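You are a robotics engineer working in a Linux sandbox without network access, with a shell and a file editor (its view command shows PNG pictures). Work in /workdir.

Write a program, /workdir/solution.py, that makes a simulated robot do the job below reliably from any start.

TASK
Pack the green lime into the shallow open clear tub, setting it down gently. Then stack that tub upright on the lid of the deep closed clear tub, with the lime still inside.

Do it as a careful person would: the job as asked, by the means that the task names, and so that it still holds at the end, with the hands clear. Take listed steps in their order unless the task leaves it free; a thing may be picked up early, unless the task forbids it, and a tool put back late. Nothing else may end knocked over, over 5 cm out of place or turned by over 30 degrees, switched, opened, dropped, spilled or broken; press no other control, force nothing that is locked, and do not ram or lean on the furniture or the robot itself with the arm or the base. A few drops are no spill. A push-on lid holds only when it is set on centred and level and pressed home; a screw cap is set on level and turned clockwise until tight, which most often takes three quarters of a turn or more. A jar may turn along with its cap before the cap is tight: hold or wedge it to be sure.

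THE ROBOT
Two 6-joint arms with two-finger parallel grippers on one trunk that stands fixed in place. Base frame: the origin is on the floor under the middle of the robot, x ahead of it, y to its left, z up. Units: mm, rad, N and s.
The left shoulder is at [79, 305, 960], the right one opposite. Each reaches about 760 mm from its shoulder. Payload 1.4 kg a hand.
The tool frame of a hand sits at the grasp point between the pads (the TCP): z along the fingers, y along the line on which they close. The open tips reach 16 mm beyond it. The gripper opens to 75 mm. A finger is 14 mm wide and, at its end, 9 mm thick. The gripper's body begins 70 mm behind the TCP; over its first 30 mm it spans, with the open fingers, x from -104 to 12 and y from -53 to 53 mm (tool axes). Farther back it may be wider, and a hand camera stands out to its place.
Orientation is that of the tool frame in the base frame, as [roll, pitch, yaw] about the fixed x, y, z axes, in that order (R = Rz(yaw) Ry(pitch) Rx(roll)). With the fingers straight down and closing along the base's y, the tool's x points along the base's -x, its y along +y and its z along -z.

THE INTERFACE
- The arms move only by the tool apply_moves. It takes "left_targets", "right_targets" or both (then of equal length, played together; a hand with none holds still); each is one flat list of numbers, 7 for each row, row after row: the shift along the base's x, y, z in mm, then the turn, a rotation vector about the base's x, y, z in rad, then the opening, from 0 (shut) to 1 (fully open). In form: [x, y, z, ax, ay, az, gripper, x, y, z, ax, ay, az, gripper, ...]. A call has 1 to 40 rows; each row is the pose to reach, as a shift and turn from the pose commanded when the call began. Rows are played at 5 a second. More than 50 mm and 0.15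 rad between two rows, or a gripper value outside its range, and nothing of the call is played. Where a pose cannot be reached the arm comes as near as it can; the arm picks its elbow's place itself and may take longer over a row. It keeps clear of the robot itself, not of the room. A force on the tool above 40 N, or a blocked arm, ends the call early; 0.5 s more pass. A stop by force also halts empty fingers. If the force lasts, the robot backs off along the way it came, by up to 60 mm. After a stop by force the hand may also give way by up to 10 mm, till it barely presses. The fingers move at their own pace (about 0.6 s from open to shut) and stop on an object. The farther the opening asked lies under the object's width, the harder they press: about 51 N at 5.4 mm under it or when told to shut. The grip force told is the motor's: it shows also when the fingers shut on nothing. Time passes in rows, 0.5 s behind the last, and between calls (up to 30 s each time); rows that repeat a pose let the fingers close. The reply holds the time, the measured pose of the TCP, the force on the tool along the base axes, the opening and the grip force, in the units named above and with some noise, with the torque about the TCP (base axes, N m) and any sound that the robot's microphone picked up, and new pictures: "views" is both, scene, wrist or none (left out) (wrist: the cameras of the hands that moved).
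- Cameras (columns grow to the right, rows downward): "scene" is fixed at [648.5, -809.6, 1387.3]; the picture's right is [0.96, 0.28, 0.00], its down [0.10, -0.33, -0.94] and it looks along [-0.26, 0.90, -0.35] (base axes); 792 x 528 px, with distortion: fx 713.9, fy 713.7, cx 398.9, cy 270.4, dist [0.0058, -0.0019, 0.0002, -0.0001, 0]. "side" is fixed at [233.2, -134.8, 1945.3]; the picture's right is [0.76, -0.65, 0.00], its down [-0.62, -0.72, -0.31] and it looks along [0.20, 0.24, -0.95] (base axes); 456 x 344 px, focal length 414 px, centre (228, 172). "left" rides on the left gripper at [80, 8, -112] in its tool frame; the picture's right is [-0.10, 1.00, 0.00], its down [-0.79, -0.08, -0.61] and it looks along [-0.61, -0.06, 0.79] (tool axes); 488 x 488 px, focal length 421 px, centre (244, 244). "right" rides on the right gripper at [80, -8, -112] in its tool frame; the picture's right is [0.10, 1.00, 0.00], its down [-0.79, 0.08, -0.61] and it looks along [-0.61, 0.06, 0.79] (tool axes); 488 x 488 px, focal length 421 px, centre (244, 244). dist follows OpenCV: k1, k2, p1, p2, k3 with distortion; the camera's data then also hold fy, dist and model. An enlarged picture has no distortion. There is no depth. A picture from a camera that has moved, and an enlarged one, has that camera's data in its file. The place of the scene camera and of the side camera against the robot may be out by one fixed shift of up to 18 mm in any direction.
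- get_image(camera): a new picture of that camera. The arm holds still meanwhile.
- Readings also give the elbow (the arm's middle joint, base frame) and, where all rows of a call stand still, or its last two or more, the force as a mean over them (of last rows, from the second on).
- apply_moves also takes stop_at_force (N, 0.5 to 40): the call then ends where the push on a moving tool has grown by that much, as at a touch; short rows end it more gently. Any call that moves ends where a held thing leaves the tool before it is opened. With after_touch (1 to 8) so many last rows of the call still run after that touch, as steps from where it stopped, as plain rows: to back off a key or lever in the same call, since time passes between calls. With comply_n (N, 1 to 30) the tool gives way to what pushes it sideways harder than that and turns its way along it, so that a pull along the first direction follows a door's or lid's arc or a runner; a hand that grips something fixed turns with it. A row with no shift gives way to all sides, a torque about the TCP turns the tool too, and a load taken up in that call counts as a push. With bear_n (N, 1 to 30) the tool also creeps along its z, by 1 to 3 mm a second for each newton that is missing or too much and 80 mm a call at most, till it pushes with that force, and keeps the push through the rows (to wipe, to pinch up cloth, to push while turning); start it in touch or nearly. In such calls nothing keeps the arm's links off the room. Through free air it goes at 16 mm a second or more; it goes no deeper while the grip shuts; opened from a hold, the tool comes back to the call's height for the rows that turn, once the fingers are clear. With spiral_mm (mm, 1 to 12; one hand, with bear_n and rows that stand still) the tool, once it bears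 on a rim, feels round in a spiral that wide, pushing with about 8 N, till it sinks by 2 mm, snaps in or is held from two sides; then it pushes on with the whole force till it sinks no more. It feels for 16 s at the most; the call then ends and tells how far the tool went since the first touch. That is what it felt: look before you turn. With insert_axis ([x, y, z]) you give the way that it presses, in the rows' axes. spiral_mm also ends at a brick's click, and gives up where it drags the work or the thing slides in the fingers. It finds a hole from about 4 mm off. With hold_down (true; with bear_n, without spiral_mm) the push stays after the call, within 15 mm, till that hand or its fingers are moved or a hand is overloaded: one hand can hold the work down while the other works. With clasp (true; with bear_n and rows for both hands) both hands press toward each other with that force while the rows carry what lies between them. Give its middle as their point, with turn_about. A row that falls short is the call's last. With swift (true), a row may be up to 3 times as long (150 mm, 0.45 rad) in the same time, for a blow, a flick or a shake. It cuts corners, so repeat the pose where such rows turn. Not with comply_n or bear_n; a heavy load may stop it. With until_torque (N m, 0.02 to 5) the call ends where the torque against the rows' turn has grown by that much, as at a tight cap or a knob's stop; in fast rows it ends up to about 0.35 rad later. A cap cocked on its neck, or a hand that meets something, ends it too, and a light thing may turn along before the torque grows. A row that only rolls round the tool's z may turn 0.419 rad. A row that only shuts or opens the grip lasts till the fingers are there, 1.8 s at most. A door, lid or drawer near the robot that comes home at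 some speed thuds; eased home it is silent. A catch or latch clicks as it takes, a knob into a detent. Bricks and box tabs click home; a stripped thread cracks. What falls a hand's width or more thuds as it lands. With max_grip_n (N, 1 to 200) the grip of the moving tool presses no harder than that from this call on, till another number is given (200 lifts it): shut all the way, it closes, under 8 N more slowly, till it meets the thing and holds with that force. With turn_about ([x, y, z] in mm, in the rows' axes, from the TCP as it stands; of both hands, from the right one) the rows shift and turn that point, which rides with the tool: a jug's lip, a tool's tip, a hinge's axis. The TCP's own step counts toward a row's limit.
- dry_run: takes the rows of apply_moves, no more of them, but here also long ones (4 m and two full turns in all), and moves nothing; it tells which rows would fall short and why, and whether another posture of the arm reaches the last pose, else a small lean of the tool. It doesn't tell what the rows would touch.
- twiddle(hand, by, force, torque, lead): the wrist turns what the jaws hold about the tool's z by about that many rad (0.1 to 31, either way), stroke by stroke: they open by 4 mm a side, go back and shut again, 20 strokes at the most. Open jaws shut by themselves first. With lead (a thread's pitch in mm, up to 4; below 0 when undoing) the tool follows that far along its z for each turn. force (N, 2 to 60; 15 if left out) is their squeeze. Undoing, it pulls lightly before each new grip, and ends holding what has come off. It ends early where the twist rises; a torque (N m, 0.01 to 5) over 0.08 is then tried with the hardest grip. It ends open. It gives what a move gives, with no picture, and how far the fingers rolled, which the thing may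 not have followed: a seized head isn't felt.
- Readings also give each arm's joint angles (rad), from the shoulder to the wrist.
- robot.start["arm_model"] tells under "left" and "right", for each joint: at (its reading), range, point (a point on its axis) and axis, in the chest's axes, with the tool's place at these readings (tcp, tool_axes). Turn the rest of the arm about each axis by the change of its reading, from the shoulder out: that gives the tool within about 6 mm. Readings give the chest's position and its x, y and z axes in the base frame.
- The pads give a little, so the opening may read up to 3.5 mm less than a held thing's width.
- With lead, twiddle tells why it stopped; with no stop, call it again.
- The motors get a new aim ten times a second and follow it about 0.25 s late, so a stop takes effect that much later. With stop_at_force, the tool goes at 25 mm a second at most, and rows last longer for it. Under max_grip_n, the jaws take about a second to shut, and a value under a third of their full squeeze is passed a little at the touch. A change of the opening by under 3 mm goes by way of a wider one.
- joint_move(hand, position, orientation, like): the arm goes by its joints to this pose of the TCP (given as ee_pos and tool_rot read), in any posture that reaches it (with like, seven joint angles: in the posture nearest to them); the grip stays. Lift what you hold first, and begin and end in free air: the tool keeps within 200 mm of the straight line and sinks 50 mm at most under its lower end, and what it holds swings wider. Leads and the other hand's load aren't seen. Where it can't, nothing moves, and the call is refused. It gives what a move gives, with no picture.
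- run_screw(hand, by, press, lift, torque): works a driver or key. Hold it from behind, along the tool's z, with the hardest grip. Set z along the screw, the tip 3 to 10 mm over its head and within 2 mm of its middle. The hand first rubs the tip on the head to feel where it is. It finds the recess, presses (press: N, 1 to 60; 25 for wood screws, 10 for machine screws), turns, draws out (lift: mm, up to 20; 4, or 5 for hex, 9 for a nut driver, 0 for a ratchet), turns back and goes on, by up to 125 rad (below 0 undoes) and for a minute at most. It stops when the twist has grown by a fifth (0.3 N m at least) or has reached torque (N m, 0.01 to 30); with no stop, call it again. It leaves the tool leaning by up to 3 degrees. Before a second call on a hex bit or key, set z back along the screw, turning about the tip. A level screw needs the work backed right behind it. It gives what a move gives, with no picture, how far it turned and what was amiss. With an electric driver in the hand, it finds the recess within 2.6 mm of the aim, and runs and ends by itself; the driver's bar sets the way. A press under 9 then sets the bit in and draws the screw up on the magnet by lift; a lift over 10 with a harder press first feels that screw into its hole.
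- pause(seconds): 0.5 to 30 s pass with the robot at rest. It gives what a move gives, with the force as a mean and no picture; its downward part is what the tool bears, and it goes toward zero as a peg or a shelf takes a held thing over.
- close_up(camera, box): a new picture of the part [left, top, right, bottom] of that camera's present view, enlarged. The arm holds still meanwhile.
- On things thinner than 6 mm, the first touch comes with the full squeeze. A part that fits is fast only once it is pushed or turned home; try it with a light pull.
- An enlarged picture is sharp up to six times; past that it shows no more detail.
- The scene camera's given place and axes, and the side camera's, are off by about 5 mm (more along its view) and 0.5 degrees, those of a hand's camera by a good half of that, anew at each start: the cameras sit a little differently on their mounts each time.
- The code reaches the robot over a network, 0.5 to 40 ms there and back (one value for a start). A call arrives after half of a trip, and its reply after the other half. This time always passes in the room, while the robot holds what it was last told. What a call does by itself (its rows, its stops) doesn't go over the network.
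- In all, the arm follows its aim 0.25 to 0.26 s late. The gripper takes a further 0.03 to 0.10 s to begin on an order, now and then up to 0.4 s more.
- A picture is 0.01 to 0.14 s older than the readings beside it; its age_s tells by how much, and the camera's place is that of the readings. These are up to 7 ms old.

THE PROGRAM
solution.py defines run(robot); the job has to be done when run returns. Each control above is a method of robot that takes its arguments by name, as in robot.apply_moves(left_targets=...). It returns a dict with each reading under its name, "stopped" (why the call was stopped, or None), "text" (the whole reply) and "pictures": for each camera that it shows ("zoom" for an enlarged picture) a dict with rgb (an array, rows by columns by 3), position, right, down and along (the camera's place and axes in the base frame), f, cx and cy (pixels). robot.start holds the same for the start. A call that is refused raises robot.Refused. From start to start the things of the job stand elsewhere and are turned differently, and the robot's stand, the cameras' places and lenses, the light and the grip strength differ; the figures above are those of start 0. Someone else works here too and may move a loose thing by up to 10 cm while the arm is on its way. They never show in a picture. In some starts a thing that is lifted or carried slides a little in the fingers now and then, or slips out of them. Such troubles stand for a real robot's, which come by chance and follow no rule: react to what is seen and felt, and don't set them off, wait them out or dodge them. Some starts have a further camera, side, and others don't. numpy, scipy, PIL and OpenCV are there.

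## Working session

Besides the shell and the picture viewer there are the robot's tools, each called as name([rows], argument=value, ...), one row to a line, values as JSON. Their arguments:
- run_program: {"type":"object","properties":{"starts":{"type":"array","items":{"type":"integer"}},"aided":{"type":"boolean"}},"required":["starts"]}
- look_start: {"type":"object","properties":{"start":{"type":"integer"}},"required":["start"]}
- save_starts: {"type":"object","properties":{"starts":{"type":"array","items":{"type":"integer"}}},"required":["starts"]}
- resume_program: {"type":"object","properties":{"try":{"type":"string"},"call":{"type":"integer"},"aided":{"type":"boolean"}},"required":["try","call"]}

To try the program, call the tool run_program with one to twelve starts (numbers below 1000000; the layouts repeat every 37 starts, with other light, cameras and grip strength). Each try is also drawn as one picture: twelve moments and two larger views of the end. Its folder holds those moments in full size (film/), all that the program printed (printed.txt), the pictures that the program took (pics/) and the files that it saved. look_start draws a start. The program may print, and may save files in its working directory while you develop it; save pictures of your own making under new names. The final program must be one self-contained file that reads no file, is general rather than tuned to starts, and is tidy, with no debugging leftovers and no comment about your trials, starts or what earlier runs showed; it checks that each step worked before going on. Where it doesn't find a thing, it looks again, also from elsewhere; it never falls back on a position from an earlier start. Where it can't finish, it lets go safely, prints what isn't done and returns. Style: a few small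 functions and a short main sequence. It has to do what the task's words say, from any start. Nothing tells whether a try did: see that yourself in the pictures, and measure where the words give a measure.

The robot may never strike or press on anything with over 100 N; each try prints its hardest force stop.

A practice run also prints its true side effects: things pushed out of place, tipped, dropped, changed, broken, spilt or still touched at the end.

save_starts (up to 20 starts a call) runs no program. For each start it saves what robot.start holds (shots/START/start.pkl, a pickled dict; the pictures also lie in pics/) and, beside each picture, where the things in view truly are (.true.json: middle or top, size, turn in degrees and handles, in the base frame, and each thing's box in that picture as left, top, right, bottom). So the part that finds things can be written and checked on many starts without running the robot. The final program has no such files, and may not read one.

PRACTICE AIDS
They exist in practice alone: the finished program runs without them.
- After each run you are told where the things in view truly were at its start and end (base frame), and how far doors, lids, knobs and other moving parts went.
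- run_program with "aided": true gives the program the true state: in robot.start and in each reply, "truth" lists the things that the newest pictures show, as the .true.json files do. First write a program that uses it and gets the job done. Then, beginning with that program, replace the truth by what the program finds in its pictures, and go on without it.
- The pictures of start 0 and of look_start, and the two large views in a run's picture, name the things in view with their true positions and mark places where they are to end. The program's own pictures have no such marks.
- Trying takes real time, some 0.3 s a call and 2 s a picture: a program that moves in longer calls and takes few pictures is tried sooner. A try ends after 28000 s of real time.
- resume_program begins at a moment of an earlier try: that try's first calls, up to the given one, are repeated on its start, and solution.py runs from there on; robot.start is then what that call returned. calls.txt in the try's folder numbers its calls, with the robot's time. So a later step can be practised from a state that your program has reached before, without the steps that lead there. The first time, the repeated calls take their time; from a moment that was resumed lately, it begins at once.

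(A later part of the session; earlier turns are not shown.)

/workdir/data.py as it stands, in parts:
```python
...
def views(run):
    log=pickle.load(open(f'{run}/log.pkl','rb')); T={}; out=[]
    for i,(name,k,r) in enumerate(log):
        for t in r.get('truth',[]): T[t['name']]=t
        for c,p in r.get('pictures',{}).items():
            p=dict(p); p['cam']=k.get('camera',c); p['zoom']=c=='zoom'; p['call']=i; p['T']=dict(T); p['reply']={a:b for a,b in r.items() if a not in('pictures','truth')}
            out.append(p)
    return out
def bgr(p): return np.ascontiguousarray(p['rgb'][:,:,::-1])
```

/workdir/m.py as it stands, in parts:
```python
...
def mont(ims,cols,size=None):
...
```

View /workdir/my/a.png

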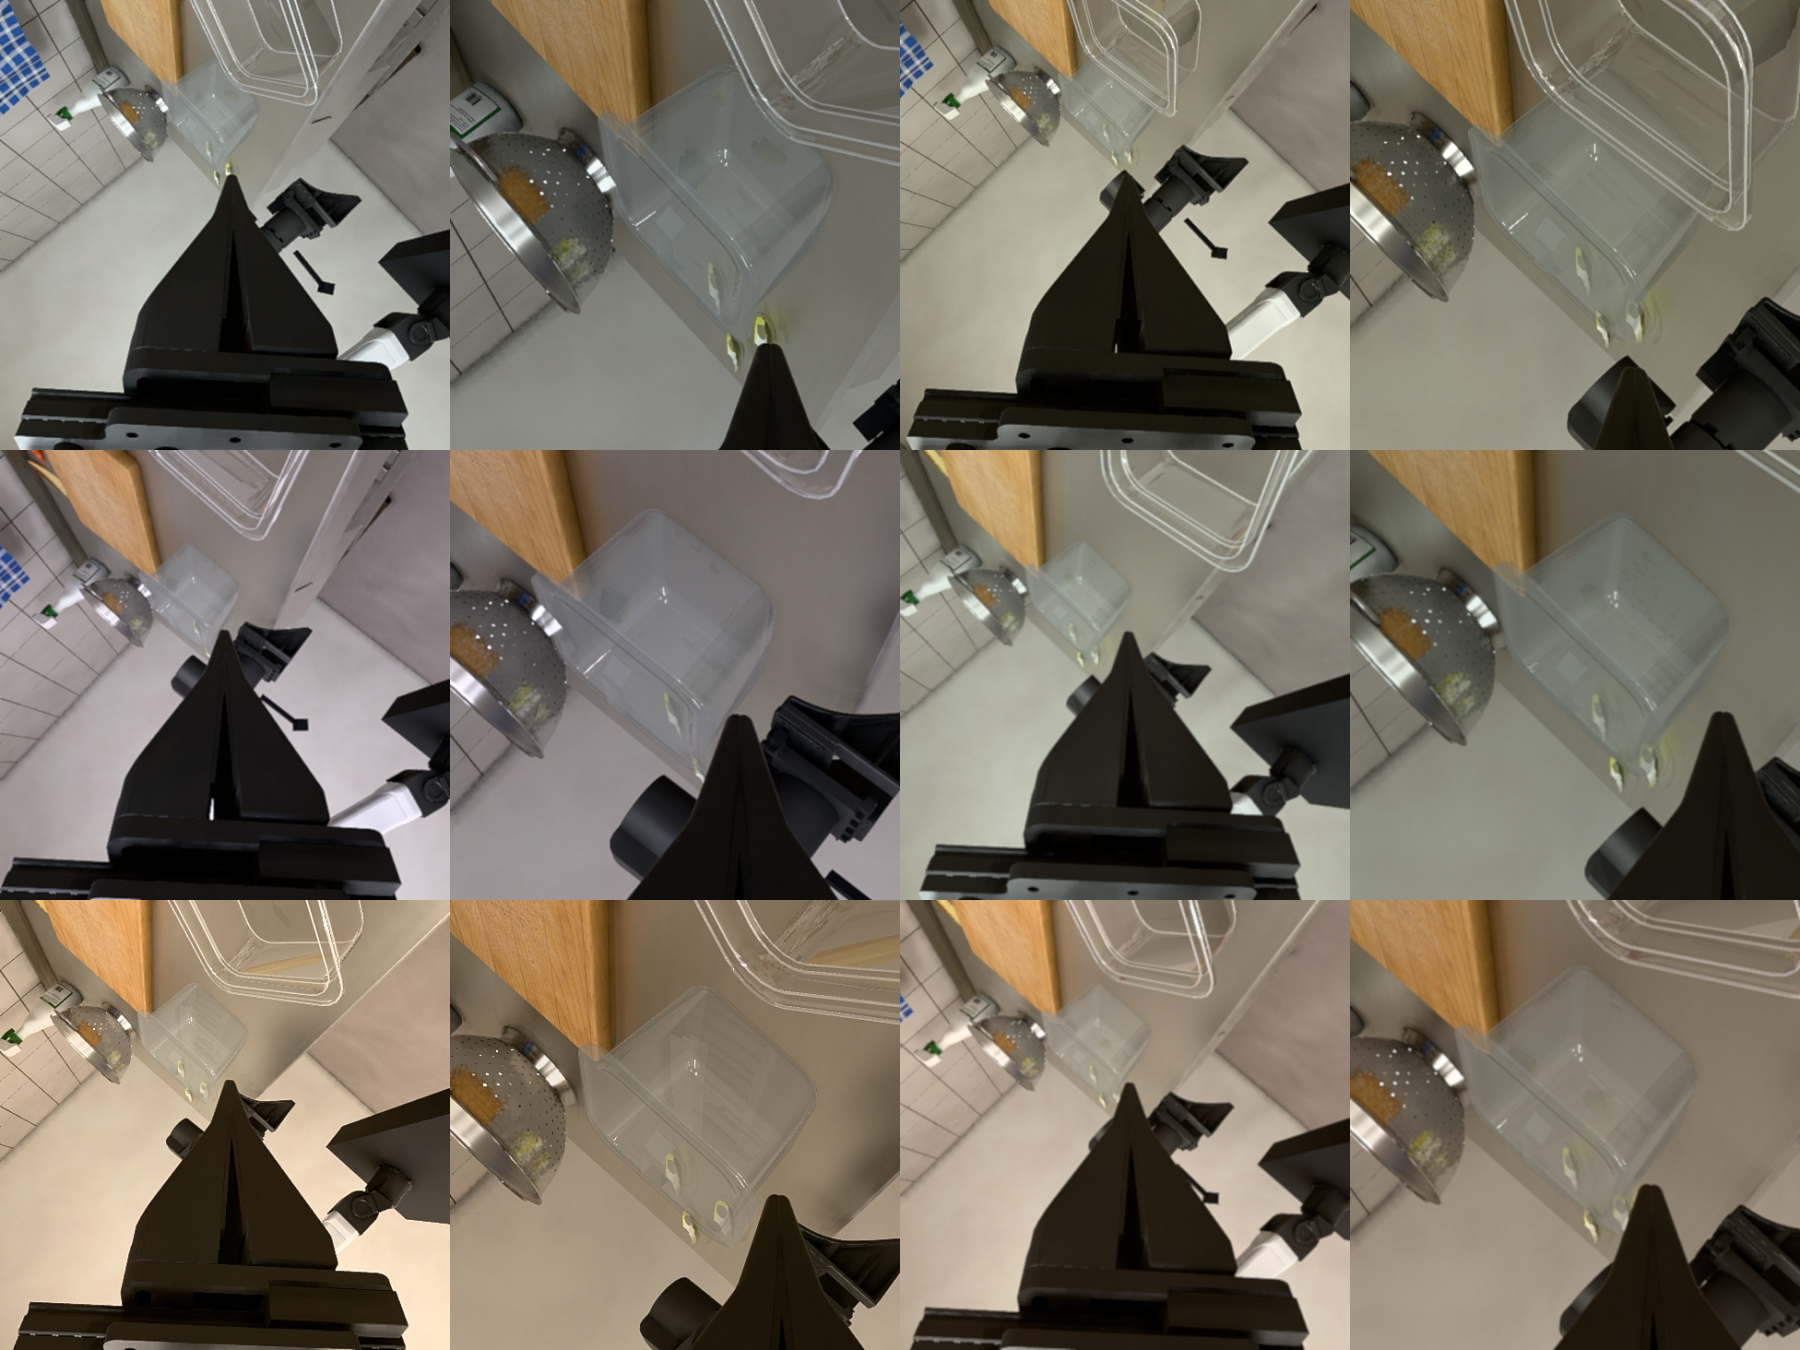

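```bash
cd /workdir; ls; ls runs; cat kin.py; cat devlib.py
```

```text
data.py
devlib.py
e1.py
e2.py
e3.py
e4.py
fit0.py
fit1.py
fit2.py
fr.py
fr2.py
kin.py
m.py
mont.py
my
obs.py
pics
runs
shots
solution.py
start0
tab.py
003_start0
004_start0
005_start0
005_start1
005_start10
005_start11
005_start2
005_start3
005_start4
005_start5
005_start6
005_start7
005_start8
005_start9
006_start0
006_start1
006_start2
007_start12
007_start13
007_start15
007_start16
007_start17
007_start19
007_start22
007_start26
import numpy as np
from scipy.spatial.transform import Rotation as Rot
def rotvec(v):
    return Rot.from_rotvec(v).as_matrix()
def tool_R(head,tilt,roll=0,side=0):
    return (Rot.from_euler('z',head,degrees=True)*Rot.from_euler('x',side,degrees=True)*Rot.from_euler('y',-tilt,degrees=True)).as_matrix()@np.diag([-1.,1,-1])@Rot.from_euler('z',roll,degrees=True).as_matrix()
class Kin:
    def __init__(s,start,hand):
        m=start['arm_model'][hand]; k=[0,1,3,4,5,6]
        chest=np.array(start['chest position'])
        s.q0=np.array(m['at'])[k]; s.lim=np.array(m['range'])[k]
        s.pt=np.array(m['point'])[k]+chest; s.ax=np.array(m['axis'])[k]; s.ax/=np.linalg.norm(s.ax,axis=1)[:,None]
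        s.tcp=np.array(m['tcp'])+chest; s.R=Rot.from_matrix(np.array(m['tool_axes']).T).as_matrix()
    def fk(s,q):
        R=np.eye(3);t=np.zeros(3);P=[];A=[]
        for Ri,p,a in zip(rotvec(s.ax*(q-s.q0)[:,None]),s.pt,s.ax):
            P.append(R@p+t);A.append(R@a)
            t=R@(p-Ri@p)+t;R=R@Ri
        return R@s.tcp+t,R@s.R,np.array(P),np.array(A)
    def ik(s,p,R,q=None):
        q=s.q0.copy() if q is None else q.copy()
        for i in range(40):
            pc,Rc,P,A=s.fk(q)
            e=np.r_[p-pc,200*Rot.from_matrix(R@Rc.T).as_rotvec()]
            if np.linalg.norm(e)<.3: return q,min((q-s.lim[:,0]).min(),(s.lim[:,1]-q).min())
            J=np.vstack([np.cross(A,pc-P).T,200*A.T])
            d=np.linalg.solve(J.T@J+100*np.eye(6),J.T@e)
            q=q+d*min(1,.5/np.abs(d).max())
        return q,-1
import pickle,builtins
def print(*a): builtins.print(*a,file=open("out.txt","a"))
LOG=[]
def proj(c,P):
    d=np.asarray(P,float)-c['position']
    z=d@c['along']
    return np.stack([c['cx']+c['f']*(d@c['right'])/z,c['cy']+c['f']*(d@c['down'])/z],-1)
class B:
    def __init__(s,robot): s.r=robot; s.last=robot.start; s.T={}; s.note(robot.start); s.g={'left':1,'right':1}; LOG.append(('start',{},robot.start))
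    def note(s,r):
        for t in r.get('truth',[]): s.T[t['name']]=t
    def pose(s,h): return np.array(s.last[h+'_ee_pos']),Rot.from_euler('xyz',s.last[h+'_tool_rot']).as_matrix()
    def call(s,name,**k):
        r=getattr(s.r,name)(**k)
        LOG.append((name,k,r)); s.note(r)
        if 'left_ee_pos' in r: s.last=r
        return r
    def show(s,*names):
        for n in names or ('lime','leaf tub'):
            t=s.T[n]; print('     ',n,t['centre'],'yaw',t.get('yaw'),'tilt',t.get('tilt'),t.get('foot_top_z'))
    def go(s,h,p,R,g=None,step=35,**k):
        p0,R0=s.pose(h)
        if g is not None: s.g[h]=g
        d=np.array(p)-p0; w=Rot.from_matrix(R@R0.T).as_rotvec()
        n=int(max(1,np.ceil(np.linalg.norm(d)/step),np.ceil(np.linalg.norm(w)/(.12*step/35))))
        n=min(n,40)
        rows=[x for i in range(1,n+1) for x in [*(d*i/n),*(w*i/n),s.g[h]]]
        r=s.call('apply_moves',**{h+'_targets':[float(x) for x in rows]},**k)
        p1,R1=s.pose(h)
        print(len(LOG)-1,h,np.round(p),'err',np.round(p1-p,1),np.round(np.degrees(Rot.from_matrix(R1@R.T).as_rotvec()),1),r['stopped'],r[h+'_contact_force'],r[h+'_finger_gap'],r[h+'_grasp_force'],[l for l in r['text'].split('\n') if 'reach' in l or 'sound' in l])
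        return r
    def grip(s,h,g,n=4,**k):
        s.g[h]=g
        r=s.call('apply_moves',**{h+'_targets':[0,0,0,0,0,0,g]*n},**k)
        print(len(LOG)-1,h,'grip',r[h+'_ee_pos'],r['stopped'],r[h+'_contact_force'],r[h+'_finger_gap'],r[h+'_grasp_force'])
        return r
    def zoom(s,cam,P,rad=120):
        c=s.r.start['pictures'][cam]
        u=proj(c,P); r=rad*c['f']/np.linalg.norm(c['position']-P)
        return s.call('close_up',camera=cam,box=[int(u[0]-r),int(u[1]-r),int(u[0]+r),int(u[1]+r)])
def save(): pickle.dump(LOG,open('log.pkl','wb'))
```

```bash
cd /workdir; cat fit0.py; cat fit2.py; cat data.py; cat m.py; cat e1.py; cat e4.py
```

```text
from data import *
from scipy.spatial.transform import Rotation as Rot
from scipy.ndimage import map_coordinates
def loop(a,b,r,z,n=64):
    # rounded rectangle, points + tangents
    ns=n//4; nc=max(2,ns//4); nl=ns-nc; P=[];T=[]
    for k in range(4):
        A,B=(a,b) if k%2==0 else (b,a)
        s=(np.arange(nl)+.5)/nl*2-1; t=(np.arange(nc)+.5)/nc*np.pi/2
        p=np.r_[A+1j*s*(B-r),(A-r)+1j*(B-r)+r*np.exp(1j*t)]*1j**k
        d=np.r_[np.full(nl,1j),1j*np.exp(1j*t)]*1j**k
        P.append(p);T.append(d)
    P=np.concatenate(P);T=np.concatenate(T)
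    return np.c_[P.real,P.imag,np.full(len(P),z)],np.c_[T.real,T.imag,0*T.real]
def model(g,n=64):
    o=[loop(88-d,81-d,r,z,n) for d,r,z in np.reshape(g,(-1,3))]
    return np.vstack([a for a,b in o]),np.vstack([b for a,b in o])
def proj(c,P):
    d=P-c['position']; z=d@c['along']
    return np.stack([c['cx']+c['f']*(d@c['right'])/z,c['cy']+c['f']*(d@c['down'])/z],-1)
def feats(v,sig):
    g=np.log(v['rgb'].astype(np.float32).mean(2)+15)
    g=cv2.GaussianBlur(g,(0,0),sig)
    xx,xy,yy=[cv2.Sobel(g,-1,*o,ksize=3)/4*sig**2 for o in((2,0),(1,1),(0,2))]
    F=[]
    for a in np.arange(12)*np.pi/12:
        c,s=np.cos(a),np.sin(a)
        nn=-(c*c*xx+2*c*s*xy+s*s*yy); tt=-(xx+yy)-nn
        r=np.maximum(nn-2*np.abs(tt),0); F.append(r/(r+.03))
    return np.array(F)
def place(x,P):
    R=Rot.from_rotvec(np.c_[x[:,3:5],0*x[:,0]])*Rot.from_euler('z',x[:,5])
    return np.einsum('nij,pj->npi',R.as_matrix(),P)+x[:,None,:3]
def score(v,F,x,P,T,lin=False):
    u=proj(v,place(x,P)); t=proj(v,place(x,P+T))-u
    k=np.round((np.arctan2(t[...,1],t[...,0])+np.pi/2)/np.pi*12).astype(int)%12
    return map_coordinates(F,[k,u[...,1],u[...,0]],order=1 if lin else 0).mean(1)
def cem(f,x,sd,n=400,it=10,rng=np.random.default_rng(0)):
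    C=np.diag(np.array(sd,float)**2)
    for i in range(it):
        X=rng.multivariate_normal(x,C,n); X[0]=x; s=f(X); E=X[np.argsort(-s)[:n//10]]
        D=E-x; C=.4*C+.6*D.T@D/len(E); x=E.mean(0)
    return x,f(x[None])[0]
def draw(v,x,P,sc=2):
    im=cv2.resize(bgr(v),None,fx=sc,fy=sc,interpolation=cv2.INTER_CUBIC)
    for u in proj(v,place(x[None],P))[0]: cv2.circle(im,tuple(((u+.5)*sc*8-4).astype(int).tolist()),10,(0,0,255),-1,cv2.LINE_AA,3)
    return im
if __name__=='__main__':
    g=np.array([0,22,64, 12,14,64, 14,14,53, 21,14,1.]); P,T=model(g,32)
    out=[]
    for s in range(12):
        V=[v for v in views(f'runs/005_start{s}') if v['call']>0]
        Z=[v for v in V if v['zoom']]
        for v in [[v for v in V if v['cam']=='left'][1],[v for v in V if v['cam']=='right'][1],Z[0],[v for v in Z if v['cam']=='side'][0]]:
            t=v['T']['leaf tub']; x0=np.r_[t['centre'][:2],900,0,0,np.radians(t['yaw'])]
            ppm=v['f']/np.linalg.norm(x0[:3]-v['position']); F=feats(v,1.0*ppm)
            Fb=[np.array([cv2.GaussianBlur(f,(0,0),b*ppm) for f in F]) for b in (4,2,.7)]
            hand=not v['zoom']
            # shift grid in the image plane
            gr=np.mgrid[-36:37:4,-36:37:4].reshape(2,-1).T
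            X=np.tile(x0,(len(gr),1)); X[:,:3]+=gr[:,:1]*v['right']+gr[:,1:]*v['down']
            best=[]
            for x in X[np.argsort(-score(v,Fb[0],X,P,T))[:40:8]]:
                x,_=cem(lambda X:score(v,Fb[1],X,P,T),x,[5,5,5,.04,.04,.04] if hand else [4,4,4,.005,.005,.01],n=200)
                best.append(cem(lambda X:score(v,Fb[2],X,P,T,True),x,[2,2,2,.02,.02,.02] if hand else [1.5,1.5,1.5,.005,.005,.005],n=200))
            x,sc=max(best,key=lambda b:b[1])
            out.append((s,v,x0,x,sc))
    pickle.dump(out,open('my/fit0.pkl','wb'))
    cv2.imwrite('my/a.png',mont([draw(v,x,P) for s,v,x0,x,sc in out[:8]],4,480))
    print(np.round([o[4] for o in out],2).reshape(-1,4))
from fit0 import *
from scipy.optimize import least_squares
g,D=pickle.load(open('my/fit1.pkl','rb'))
g=np.array([.7,29,64.2, 10.5,26,64.7, 10.9,25.6,49.6, 19,23,3.]); 
def meas(v,F,x,P,T,sig):
    u=proj(v,place(x[None],P))[0]; t=proj(v,place(x[None],P+T))[0]-u
    n=np.c_[-t[:,1],t[:,0]]; n/=np.linalg.norm(n,axis=1)[:,None]
    k=np.round(np.arctan2(n[:,1],n[:,0])/np.pi*12).astype(int)%12
    s=np.linspace(-2.5,2.5,41)*sig
    q=u[:,None]+s[None,:,None]*n[:,None]
    r=map_coordinates(F,[np.repeat(k[:,None],41,1),q[...,1],q[...,0]],order=1)
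    w=r**2*np.exp(-.5*(s/sig)**2); j=w.argmax(1)
    return u+s[j,None]*n,n,w.max(1),r[:,20].mean()
def jac(f,x,h):
    f0=f(x); return f0,np.stack([(f(x+np.eye(len(x))[i]*h[i])-f0)/h[i] for i in range(len(x))],-1)
def gn(v,F,x,P,T,ppm,sigs):
    for sg in sigs:
        m,n,w,sc=meas(v,F,x,P,T,sg*ppm)
        r,J=jac(lambda x:((proj(v,place(x[None],P))[0]-m)*n).sum(1)/ppm,x,[.1]*3+[.001]*3)
        x=x-np.linalg.solve(J.T@(w[:,None]*J)+np.diag([.003]*3+[30]*3),J.T@(w*r))
    return x,meas(v,F,x,P,T,1)[3]
if __name__=='__main__':
    rng=np.random.default_rng(0); E=[]
    for v,x,x0 in D:
        ppm=v['f']/np.linalg.norm(x0[:3]-v['position']); E.append([v,feats(v,.85*ppm).astype(np.float32),x,x0,ppm])
    for it in range(8):
        P,T=model(g,64); S=[]
        for e in E:
            v,F,x,x0,ppm=e
            c=[gn(v,F,x,P,T,ppm,[2,1.5,1,1])]+([gn(v,F,x+rng.normal(size=6)*[3,3,3,.02,.02,.02],P,T,ppm,[5,4,3,3,2,2,1.5,1.5,1,1]) for _ in range(4)] if it in(0,3) else [])
            e[2],sc=max(c,key=lambda a:a[1]); S.append(sc)
        H=np.zeros((12,12));b=np.zeros(12)
        for v,F,x,x0,ppm in E:
            m,n,w,sc=meas(v,F,x,P,T,1.2*ppm)
            r,J=jac(lambda y:((proj(v,place(y[None,:6],model(y[6:],64)[0]))[0]-m)*n).sum(1)/ppm,np.r_[x,g],[.1]*3+[.001]*3+[.1]*12)
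            A=J.T@(w[:,None]*J); a=J.T@(w*r)
            K=A[6:,:6]@np.linalg.inv(A[:6,:6]+np.diag([.01]*3+[1]*3)); H+=A[6:,6:]-K@A[:6,6:]; b+=a[6:]-K@a[:6]
        H[0,0]+=1e6;H[2,2]+=1e6
        g=g-1.5*np.linalg.solve(H+np.eye(12)*1,b); print(np.round(g,1),np.mean(S))
    pickle.dump((g,[(e[0],e[2],e[3]) for e in E]),open('my/fit2.pkl','wb'))
    for k in range(4):
        for i in range(k,48,4):
            v,F,x,x0,ppm=E[i]
            if v['zoom']: print(i//4,v['cam'],np.round(x[:3]-x0[:3]),np.round(np.degrees(x[3:]-x0[3:]),1),round(S[i],2))
            else:
                Ra=Rot.from_rotvec(np.r_[x[3:5],0])*Rot.from_euler('z',x[5]); Rt=Rot.from_euler('z',x0[5]); dl=Rt*Ra.inv()
                tcp=np.array(v['reply'][v['cam']+'_ee_pos']); Rtool=Rot.from_euler('xyz',v['reply'][v['cam']+'_tool_rot'])
                print(i//4,v['cam'],'tcp err',np.round(x0[:3]+dl.apply(tcp-x[:3])-tcp),'rot',np.round(np.degrees(dl.as_rotvec()),1),'in tool',np.round(np.degrees(Rtool.inv().apply(dl.as_rotvec())),1),round(S[i],2))
import pickle,glob,json,numpy as np,cv2
from m import mont
def views(run):
    log=pickle.load(open(f'{run}/log.pkl','rb')); T={}; out=[]
    for i,(name,k,r) in enumerate(log):
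        for t in r.get('truth',[]): T[t['name']]=t
        for c,p in r.get('pictures',{}).items():
            p=dict(p); p['cam']=k.get('camera',c); p['zoom']=c=='zoom'; p['call']=i; p['T']=dict(T); p['reply']={a:b for a,b in r.items() if a not in('pictures','truth')}
            out.append(p)
    return out
def bgr(p): return np.ascontiguousarray(p['rgb'][:,:,::-1])
import sys,cv2,numpy as np
def mont(ims,cols,size=None):
    ims=[cv2.imread(i) if isinstance(i,str) else i for i in ims]
    if size: ims=[cv2.resize(i,None,fx=size/max(i.shape[:2]),fy=size/max(i.shape[:2]),interpolation=cv2.INTER_AREA if size<max(i.shape[:2]) else cv2.INTER_CUBIC) for i in ims]
    H=max(i.shape[0] for i in ims);W=max(i.shape[1] for i in ims)
    out=np.zeros((H*((len(ims)+cols-1)//cols),W*cols,3),np.uint8)
    for k,i in enumerate(ims):
        if i.ndim==2: i=np.dstack([i]*3)
        out[k//cols*H:k//cols*H+i.shape[0],k%cols*W:k%cols*W+i.shape[1]]=i
    return out
if __name__=='__main__':
    cv2.imwrite(sys.argv[1],mont(sys.argv[4:],int(sys.argv[2]),int(sys.argv[3])))
def run(robot):
    b=B(robot)
    try: main(b)
    finally: save()
def main(b):
    Z=np.array([0,0,1.])
    L=np.array(b.T['lime']['centre']); C=np.array(b.T['leaf tub']['centre']); D=np.array(b.T['tub lid']['centre'])
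    for h in ('left','right'):
        p,R=b.pose(h); b.go(h,p+[-20,0,120],tool_R(0,10)); b.go(h,p+[20,0,190],tool_R(0,30))
    R=tool_R(25,35)
    b.go('right',L+100*Z-40*R[:,2],R,views='wrist')
    b.go('right',L-50*R[:,2],R,views='wrist')
    b.go('right',L,R,step=15,views='wrist')
    b.grip('right',0,n=6,max_grip_n=20,views='wrist'); b.show()
    R=tool_R(30,42)
    b.go('right',L+100*Z,R,views='wrist'); b.show()
    off=np.array(b.T['lime']['centre'])-b.pose('right')[0]
    C0=np.r_[C[:2],926]-off
    b.go('right',C0+90*Z,R,views='wrist'); b.show()
    b.go('right',C0+15*Z,R,step=20,views='wrist'); b.show()
    b.go('right',C0-10*Z,R,step=5,stop_at_force=5,views='wrist'); b.show()
    b.grip('right',.8,views='wrist'); b.show()
    b.go('right',C0+100*Z-30*R[:,2],R,views='wrist'); b.show()
    b.go('right',[330,-330,1080],tool_R(0,30)); 
    yaw=b.T['leaf tub']['yaw']; n=np.array([np.cos(np.radians(yaw)),np.sin(np.radians(yaw)),0])
    G=np.r_[C[:2],945]+80*n
    R=tool_R(yaw-90,42)
    b.go('left',G+120*Z-60*R[:,2],R,views='wrist')
    b.go('left',G+55*Z-20*R[:,2],R,g=.7,views='wrist')
    b.go('left',G,R,step=15,views='both'); b.show()
    b.grip('left',0,n=6,views='wrist'); b.show(); b.zoom('scene',C); b.show()
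    b.go('left',G+30*Z,R,step=8,views='both'); b.show(); b.zoom('scene',C+30*Z)
    R1=tool_R(yaw-90,42)
    b.go('left',G+140*Z-[80,0,0],R1,step=20,views='wrist'); b.show()
    R2=tool_R(0,42); G2=np.r_[D[:2],1060]+[0,80,0]
    b.go('left',G2+25*Z,R2,step=20,views='both'); b.show()
    G2[:2]=b.pose('left')[0][:2]+D[:2]-b.T['leaf tub']['centre'][:2]
    b.go('left',G2+20*Z,R2,step=20,views='both'); b.show()
    b.go('left',G2-10*Z,R2,step=5,stop_at_force=4,views='both'); b.show(); b.zoom('scene',D)
    b.grip('left',.6,views='wrist'); b.show()
    b.go('left',G2+70*Z-30*R2[:,2],R2,step=20,views='both'); b.show('lime','leaf tub','tub lid'); b.zoom('scene',D)
def run(robot):
    b=B(robot)
    try: main(b)
    finally: save()
def view_pose(c,d,roll,off=19):
    head=np.degrees(np.arctan2(d[1],d[0])); tilt=np.degrees(np.arctan2(np.hypot(*d[:2]),-d[2]))
    R=tool_R(head,tilt,roll)@rotvec([0,np.radians(off),0])
    return c-R@np.array([80,0,-112]),R
def main(b):
    C=np.array(b.T['leaf tub']['centre']); D=np.array(b.T['clear tub']['centre'])
    h='right'
    p,R=b.pose(h); b.go(h,p+[-20,0,120],tool_R(0,10)); b.go(h,[300,-300,1100],tool_R(0,35))
    c=np.array([370,-370,1170.]); u=lambda v:v/np.linalg.norm(v)
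    b.go(h,*view_pose(c,u(C-c)+u(D+[0,0,50]-c),-45,17),g=0)
    r=b.grip(h,0,views='wrist'); v=r['pictures']['right']
    P=D+[0,0,40]; uv=proj(v,P); rad=170*v['f']/np.linalg.norm(v['position']-P)
    b.call('close_up',camera='right',box=[int(x) for x in np.clip([*(uv-rad),*(uv+rad)],0,488)])
    v=b.r.start['pictures']['scene']; uv=proj(v,P); rad=130*v['f']/np.linalg.norm(v['position']-P)
    b.call('close_up',camera='scene',box=[int(x) for x in np.clip([*(uv-rad),*(uv+rad)],0,[792,528,792,528])])
```

View /workdir/start0/pics/000_scene.png

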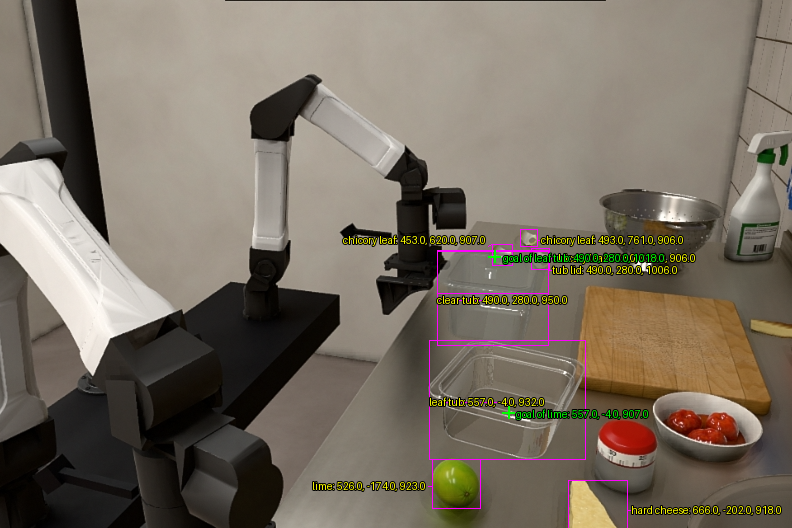

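```bash
cd /workdir; cat > t.py <<'E'
from data import *
ims=[]
for s in range(6):
    V=[v for v in views(f'runs/005_start{s}') if v['call']>0 and v['cam']=='left']
    ims.append(bgr(V[0]))
cv2.imwrite('my/a.png',mont(ims,3))
E
python t.py; cat e2.py; cat runs/004_start0/printed.txt | tail -60; ls runs/004_start0
```

```text
def run(robot):
    b=B(robot)
    try: main(b)
    finally: save()
def look_pose(K,hand,P,dist,head=None,tmin=20,off=24):
    base=np.array([60,300 if hand=='left' else -300])
    if head is None: head=np.degrees(np.arctan2(*(P[:2]-base)[::-1]))
    for t in range(tmin,80,3):
        R=tool_R(head,t); d=R@np.array([-np.sin(np.radians(off)),0,np.cos(np.radians(off))])
        p=P-dist*d-R@np.array([80,0,-112])
        q,m=K.ik(p,R)
        if m>.12 and q[2]>.55: return p,R
def main(b):
    Z=np.array([0,0,1.])
    KL,KR=Kin(b.r.start,'left'),Kin(b.r.start,'right')
    b.call('get_image',camera='scene') if 'lime' not in b.T else 0
    L=np.array(b.T['lime']['centre']); C=np.array(b.T['leaf tub']['centre']); D=np.array(b.T['clear tub']['centre'])
    for h in ('left','right'):
        p,R=b.pose(h)
        if p[2]<950: b.go(h,p+[-20,0,120],tool_R(0,10))
        b.go(h,[230,p[1],1120],tool_R(0,35))
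    for cam in ('scene','side'):
        for P in (C,D+[0,0,15]):
            try: b.zoom(cam,P,110)
            except Exception as e: print(e)
    b.go('left',*look_pose(KL,'left',D+[0,0,30],300),views='wrist')
    b.go('left',*look_pose(KL,'left',C,330),views='wrist')
    b.go('left',[230,300,1120],tool_R(0,35))
    b.go('right',*look_pose(KR,'right',L,250),views='wrist')
    b.go('right',*look_pose(KR,'right',C,330),views='wrist')
    b.go('right',*look_pose(KR,'right',D+[0,0,60],400,head=62,off=20),views='wrist')
2 left [ 311.  377. 1077.] err [-1.6 -1.6 -0.3] [ 0.1  0.6 -0.3] None [-0.9, -1.1, -4.7] 75.0 0.1 []
3 right [ 273. -378. 1004.] err [ 0.1  0.3 -4.1] [-0.1  0.9  0. ] None [-0.2, 0.6, -3.3] 74.9 0.0 []
4 right [ 313. -378. 1074.] err [-1.9  1.7 -0.4] [0.3 0.4 0.4] None [1.1, 0.1, -1.2] 74.9 0.1 []
5 right [ 505. -184. 1056.] err [-1.9 -2.8  4.4] [ 0.6 -1.4 -0.7] None [-8.2, -1.4, -5.6] 74.9 0.0 []
6 right [ 500. -186.  964.] err [ 3.8  0.9 -0.6] [-0.1  0.5 -0.2] None [6.2, 1.1, 2.7] 74.9 0.0 []
7 right [ 526. -174.  923.] err [ 0.  -2.5  6.5] [ 0.1 -0.8  0.3] None [-1.2, -1.0, 1.7] 74.9 0.0 []
8 right grip [525.8, -175.7, 929.5] None [-0.6, -0.5, 2.0] 51.9 16.9
      lime [527.0, -176.0, 923.0] yaw -53.0 tilt 0 [900.0, 947.0]
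      leaf tub [557.0, -4.0, 932.0] yaw 80.0 tilt 0 [900.0, 965.0]
9 right [ 526. -174. 1023.] err [ -0.8   2.1 -16. ] [-0.6  2.  -0.2] None [5.0, 1.4, -0.6] 51.9 16.9 []
      lime [526.0, -169.0, 1000.0] yaw -48.0 tilt 4 [975.0, 1025.0]
      leaf tub [557.0, -4.0, 932.0] yaw 80.0 tilt 0 [900.0, 965.0]
10 right [ 556.   -7. 1023.] err [-1.5 -0.7 11.7] [ 0.4 -1.2  0.8] None [7.7, 3.1, 3.6] 51.9 16.6 []
      lime [558.0, -6.0, 1026.0] yaw -47.0 tilt 7 [999.0, 1052.0]
      leaf tub [557.0, -4.0, 932.0] yaw 80.0 tilt 0 [900.0, 965.0]
11 right [556.  -7. 948.] err [ 0.8  0.  -9.3] [-0.8  0.9 -0.1] None [7.6, 4.1, 1.5] 51.9 16.6 []
      lime [559.0, -7.0, 929.0] yaw -48.0 tilt 4 [903.0, 954.0]
      leaf tub [557.0, -4.0, 932.0] yaw 80.0 tilt 0 [900.0, 965.0]
12 right [556.  -7. 923.] err [ 0.9 -0.8 13.9] [-0.8  0.9 -0.2] stopped in row 2 (right hand): the force on the tool changed by as much as was asked; the commanded pose now lies on the row's line, as far along as the tool got [-1.5, -0.5, -1.8] 52.0 15.8 []
      lime [559.0, -7.0, 928.0] yaw -48.0 tilt 4 [903.0, 953.0]
      leaf tub [557.0, -4.0, 932.0] yaw 80.0 tilt 0 [900.0, 965.0]
13 right grip [557.0, -7.4, 937.2] None [-3.8, -1.9, -1.2] 59.9 0.1
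      lime [559.0, -9.0, 927.0] yaw -46.0 tilt 1 [904.0, 951.0]
      leaf tub [557.0, -8.0, 932.0] yaw 82.0 tilt 0 [900.0, 965.0]
14 right [ 539.  -17. 1055.] err [ 1.  -0.7 10.6] [ 0.5 -1.1 -0. ] None [-9.0, -5.7, -4.7] 59.9 0.0 []
      lime [559.0, -9.0, 927.0] yaw -48.0 tilt 0 [904.0, 950.0]
      leaf tub [557.0, -8.0, 932.0] yaw 82.0 tilt 0 [900.0, 965.0]
15 right [ 330 -330 1080] err [ 3.9  1.3 -8.4] [ 0.1  0.6 -0.6] None [3.8, 0.4, 4.3] 59.9 0.1 []
16 left [ 528.   81. 1110.] err [0.3 2.7 3.3] [-0.7 -0.8 -0.4] None [0.3, 0.5, 0.6] 75.0 0.1 []
17 left [ 555.   77. 1015.] err [-1.  -3.9 -1.2] [0.4 1.  0.1] None [-1.4, -0.3, 0.8] 53.2 0.1 []
18 left [568.  75. 945.] err [ 1.  -0.2  8.1] [-0.3 -0.9  0.4] None [-0.9, -0.2, 1.6] 53.2 0.2 []
      lime [559.0, -9.0, 927.0] yaw -48.0 tilt 0 [904.0, 950.0]
      leaf tub [557.0, -8.0, 932.0] yaw 82.0 tilt 0 [900.0, 965.0]
19 left grip [573.3, 68.3, 955.5] None [1.1, -0.5, 2.2] 13.7 51.0
      lime [562.0, -18.0, 929.0] yaw -48.0 tilt 2 [905.0, 954.0]
      leaf tub [561.0, -16.0, 935.0] yaw 81.0 tilt 2 [899.0, 970.0]
      lime [562.0, -18.0, 929.0] yaw -48.0 tilt 2 [905.0, 954.0]
      leaf tub [561.0, -16.0, 935.0] yaw 81.0 tilt 2 [899.0, 970.0]
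21 left [568.  75. 975.] err [ 0.5  0.6 -5. ] [ 0.1 -0.2  0.5] None [-4.7, 2.2, -1.3] 13.0 50.9 []
      lime [557.0, -7.0, 937.0] yaw -48.0 tilt 7 [909.0, 964.0]
      leaf tub [555.0, -5.0, 942.0] yaw 81.0 tilt 7 [898.0, 987.0]
23 left [ 488.   75. 1085.] err [ -7.2  12.3 -28.4] [ 5.3  5.1 -0.7] None [-4.1, 3.5, -7.4] 12.9 50.8 []
      lime [464.0, 11.0, 1014.0] yaw -49.0 tilt 15 [983.0, 1046.0]
      leaf tub [463.0, 12.0, 1020.0] yaw 78.0 tilt 15 [959.0, 1081.0]
24 left [ 490.  360. 1085.] err [-3.7 -3.6 11.3] [-1.2 -0.8  1. ] None [-6.8, -1.4, -8.8] 12.9 50.9 []
      lime [462.0, 236.0, 1047.0] yaw 5.0 tilt 120 [1010.0, 1083.0]
      leaf tub [484.0, 283.0, 1061.0] yaw 88.0 tilt 11 [1012.0, 1111.0]
25 left [ 492.  353. 1080.] err [1.1 0.1 9.4] [-0.2 -1.7 -0.1] None [1.1, 1.5, 2.6] 12.9 50.8 []
      lime [468.0, 237.0, 1038.0] yaw 4.0 tilt 121 [1002.0, 1075.0]
      leaf tub [490.0, 282.0, 1054.0] yaw 87.0 tilt 11 [1005.0, 1103.0]
26 left [ 492.  353. 1050.] err [ 2.2 -0.7 38. ] [-0.6 -1.9 -0.3] stopped in row 2 (left hand): the force on the tool changed by as much as was asked; the commanded pose now lies on the row's line, as far along as the tool got [-1.4, 0.2, -2.7] 12.9 51.1 []
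      lime [469.0, 235.0, 1038.0] yaw 3.0 tilt 120 [1001.0, 1074.0]
      leaf tub [491.0, 280.0, 1053.0] yaw 87.0 tilt 11 [1005.0, 1102.0]
28 left grip [494.5, 352.7, 1088.0] None [-0.2, 0.9, -2.1] 44.7 0.1
      lime [463.0, 239.0, 1037.0] yaw 5.0 tilt 109 [999.0, 1075.0]
      leaf tub [484.0, 287.0, 1048.0] yaw 87.0 tilt 11 [1000.0, 1097.0]
29 left [ 472.  353. 1152.] err [-1.9 -0.8  1.9] [-0.  -0.4 -0.1] None [-7.7, -2.4, -9.1] 44.7 0.0 []
      lime [463.0, 239.0, 1037.0] yaw 5.0 tilt 109 [999.0, 1075.0]
      leaf tub [484.0, 287.0, 1048.0] yaw 87.0 tilt 11 [1000.0, 1097.0]
      tub lid [490.0, 280.0, 1006.0] yaw -90.0 tilt 0 [997.0, 1015.0]
calls.txt
film
film.png
log.pkl
pics
printed.txt
solution.py
```

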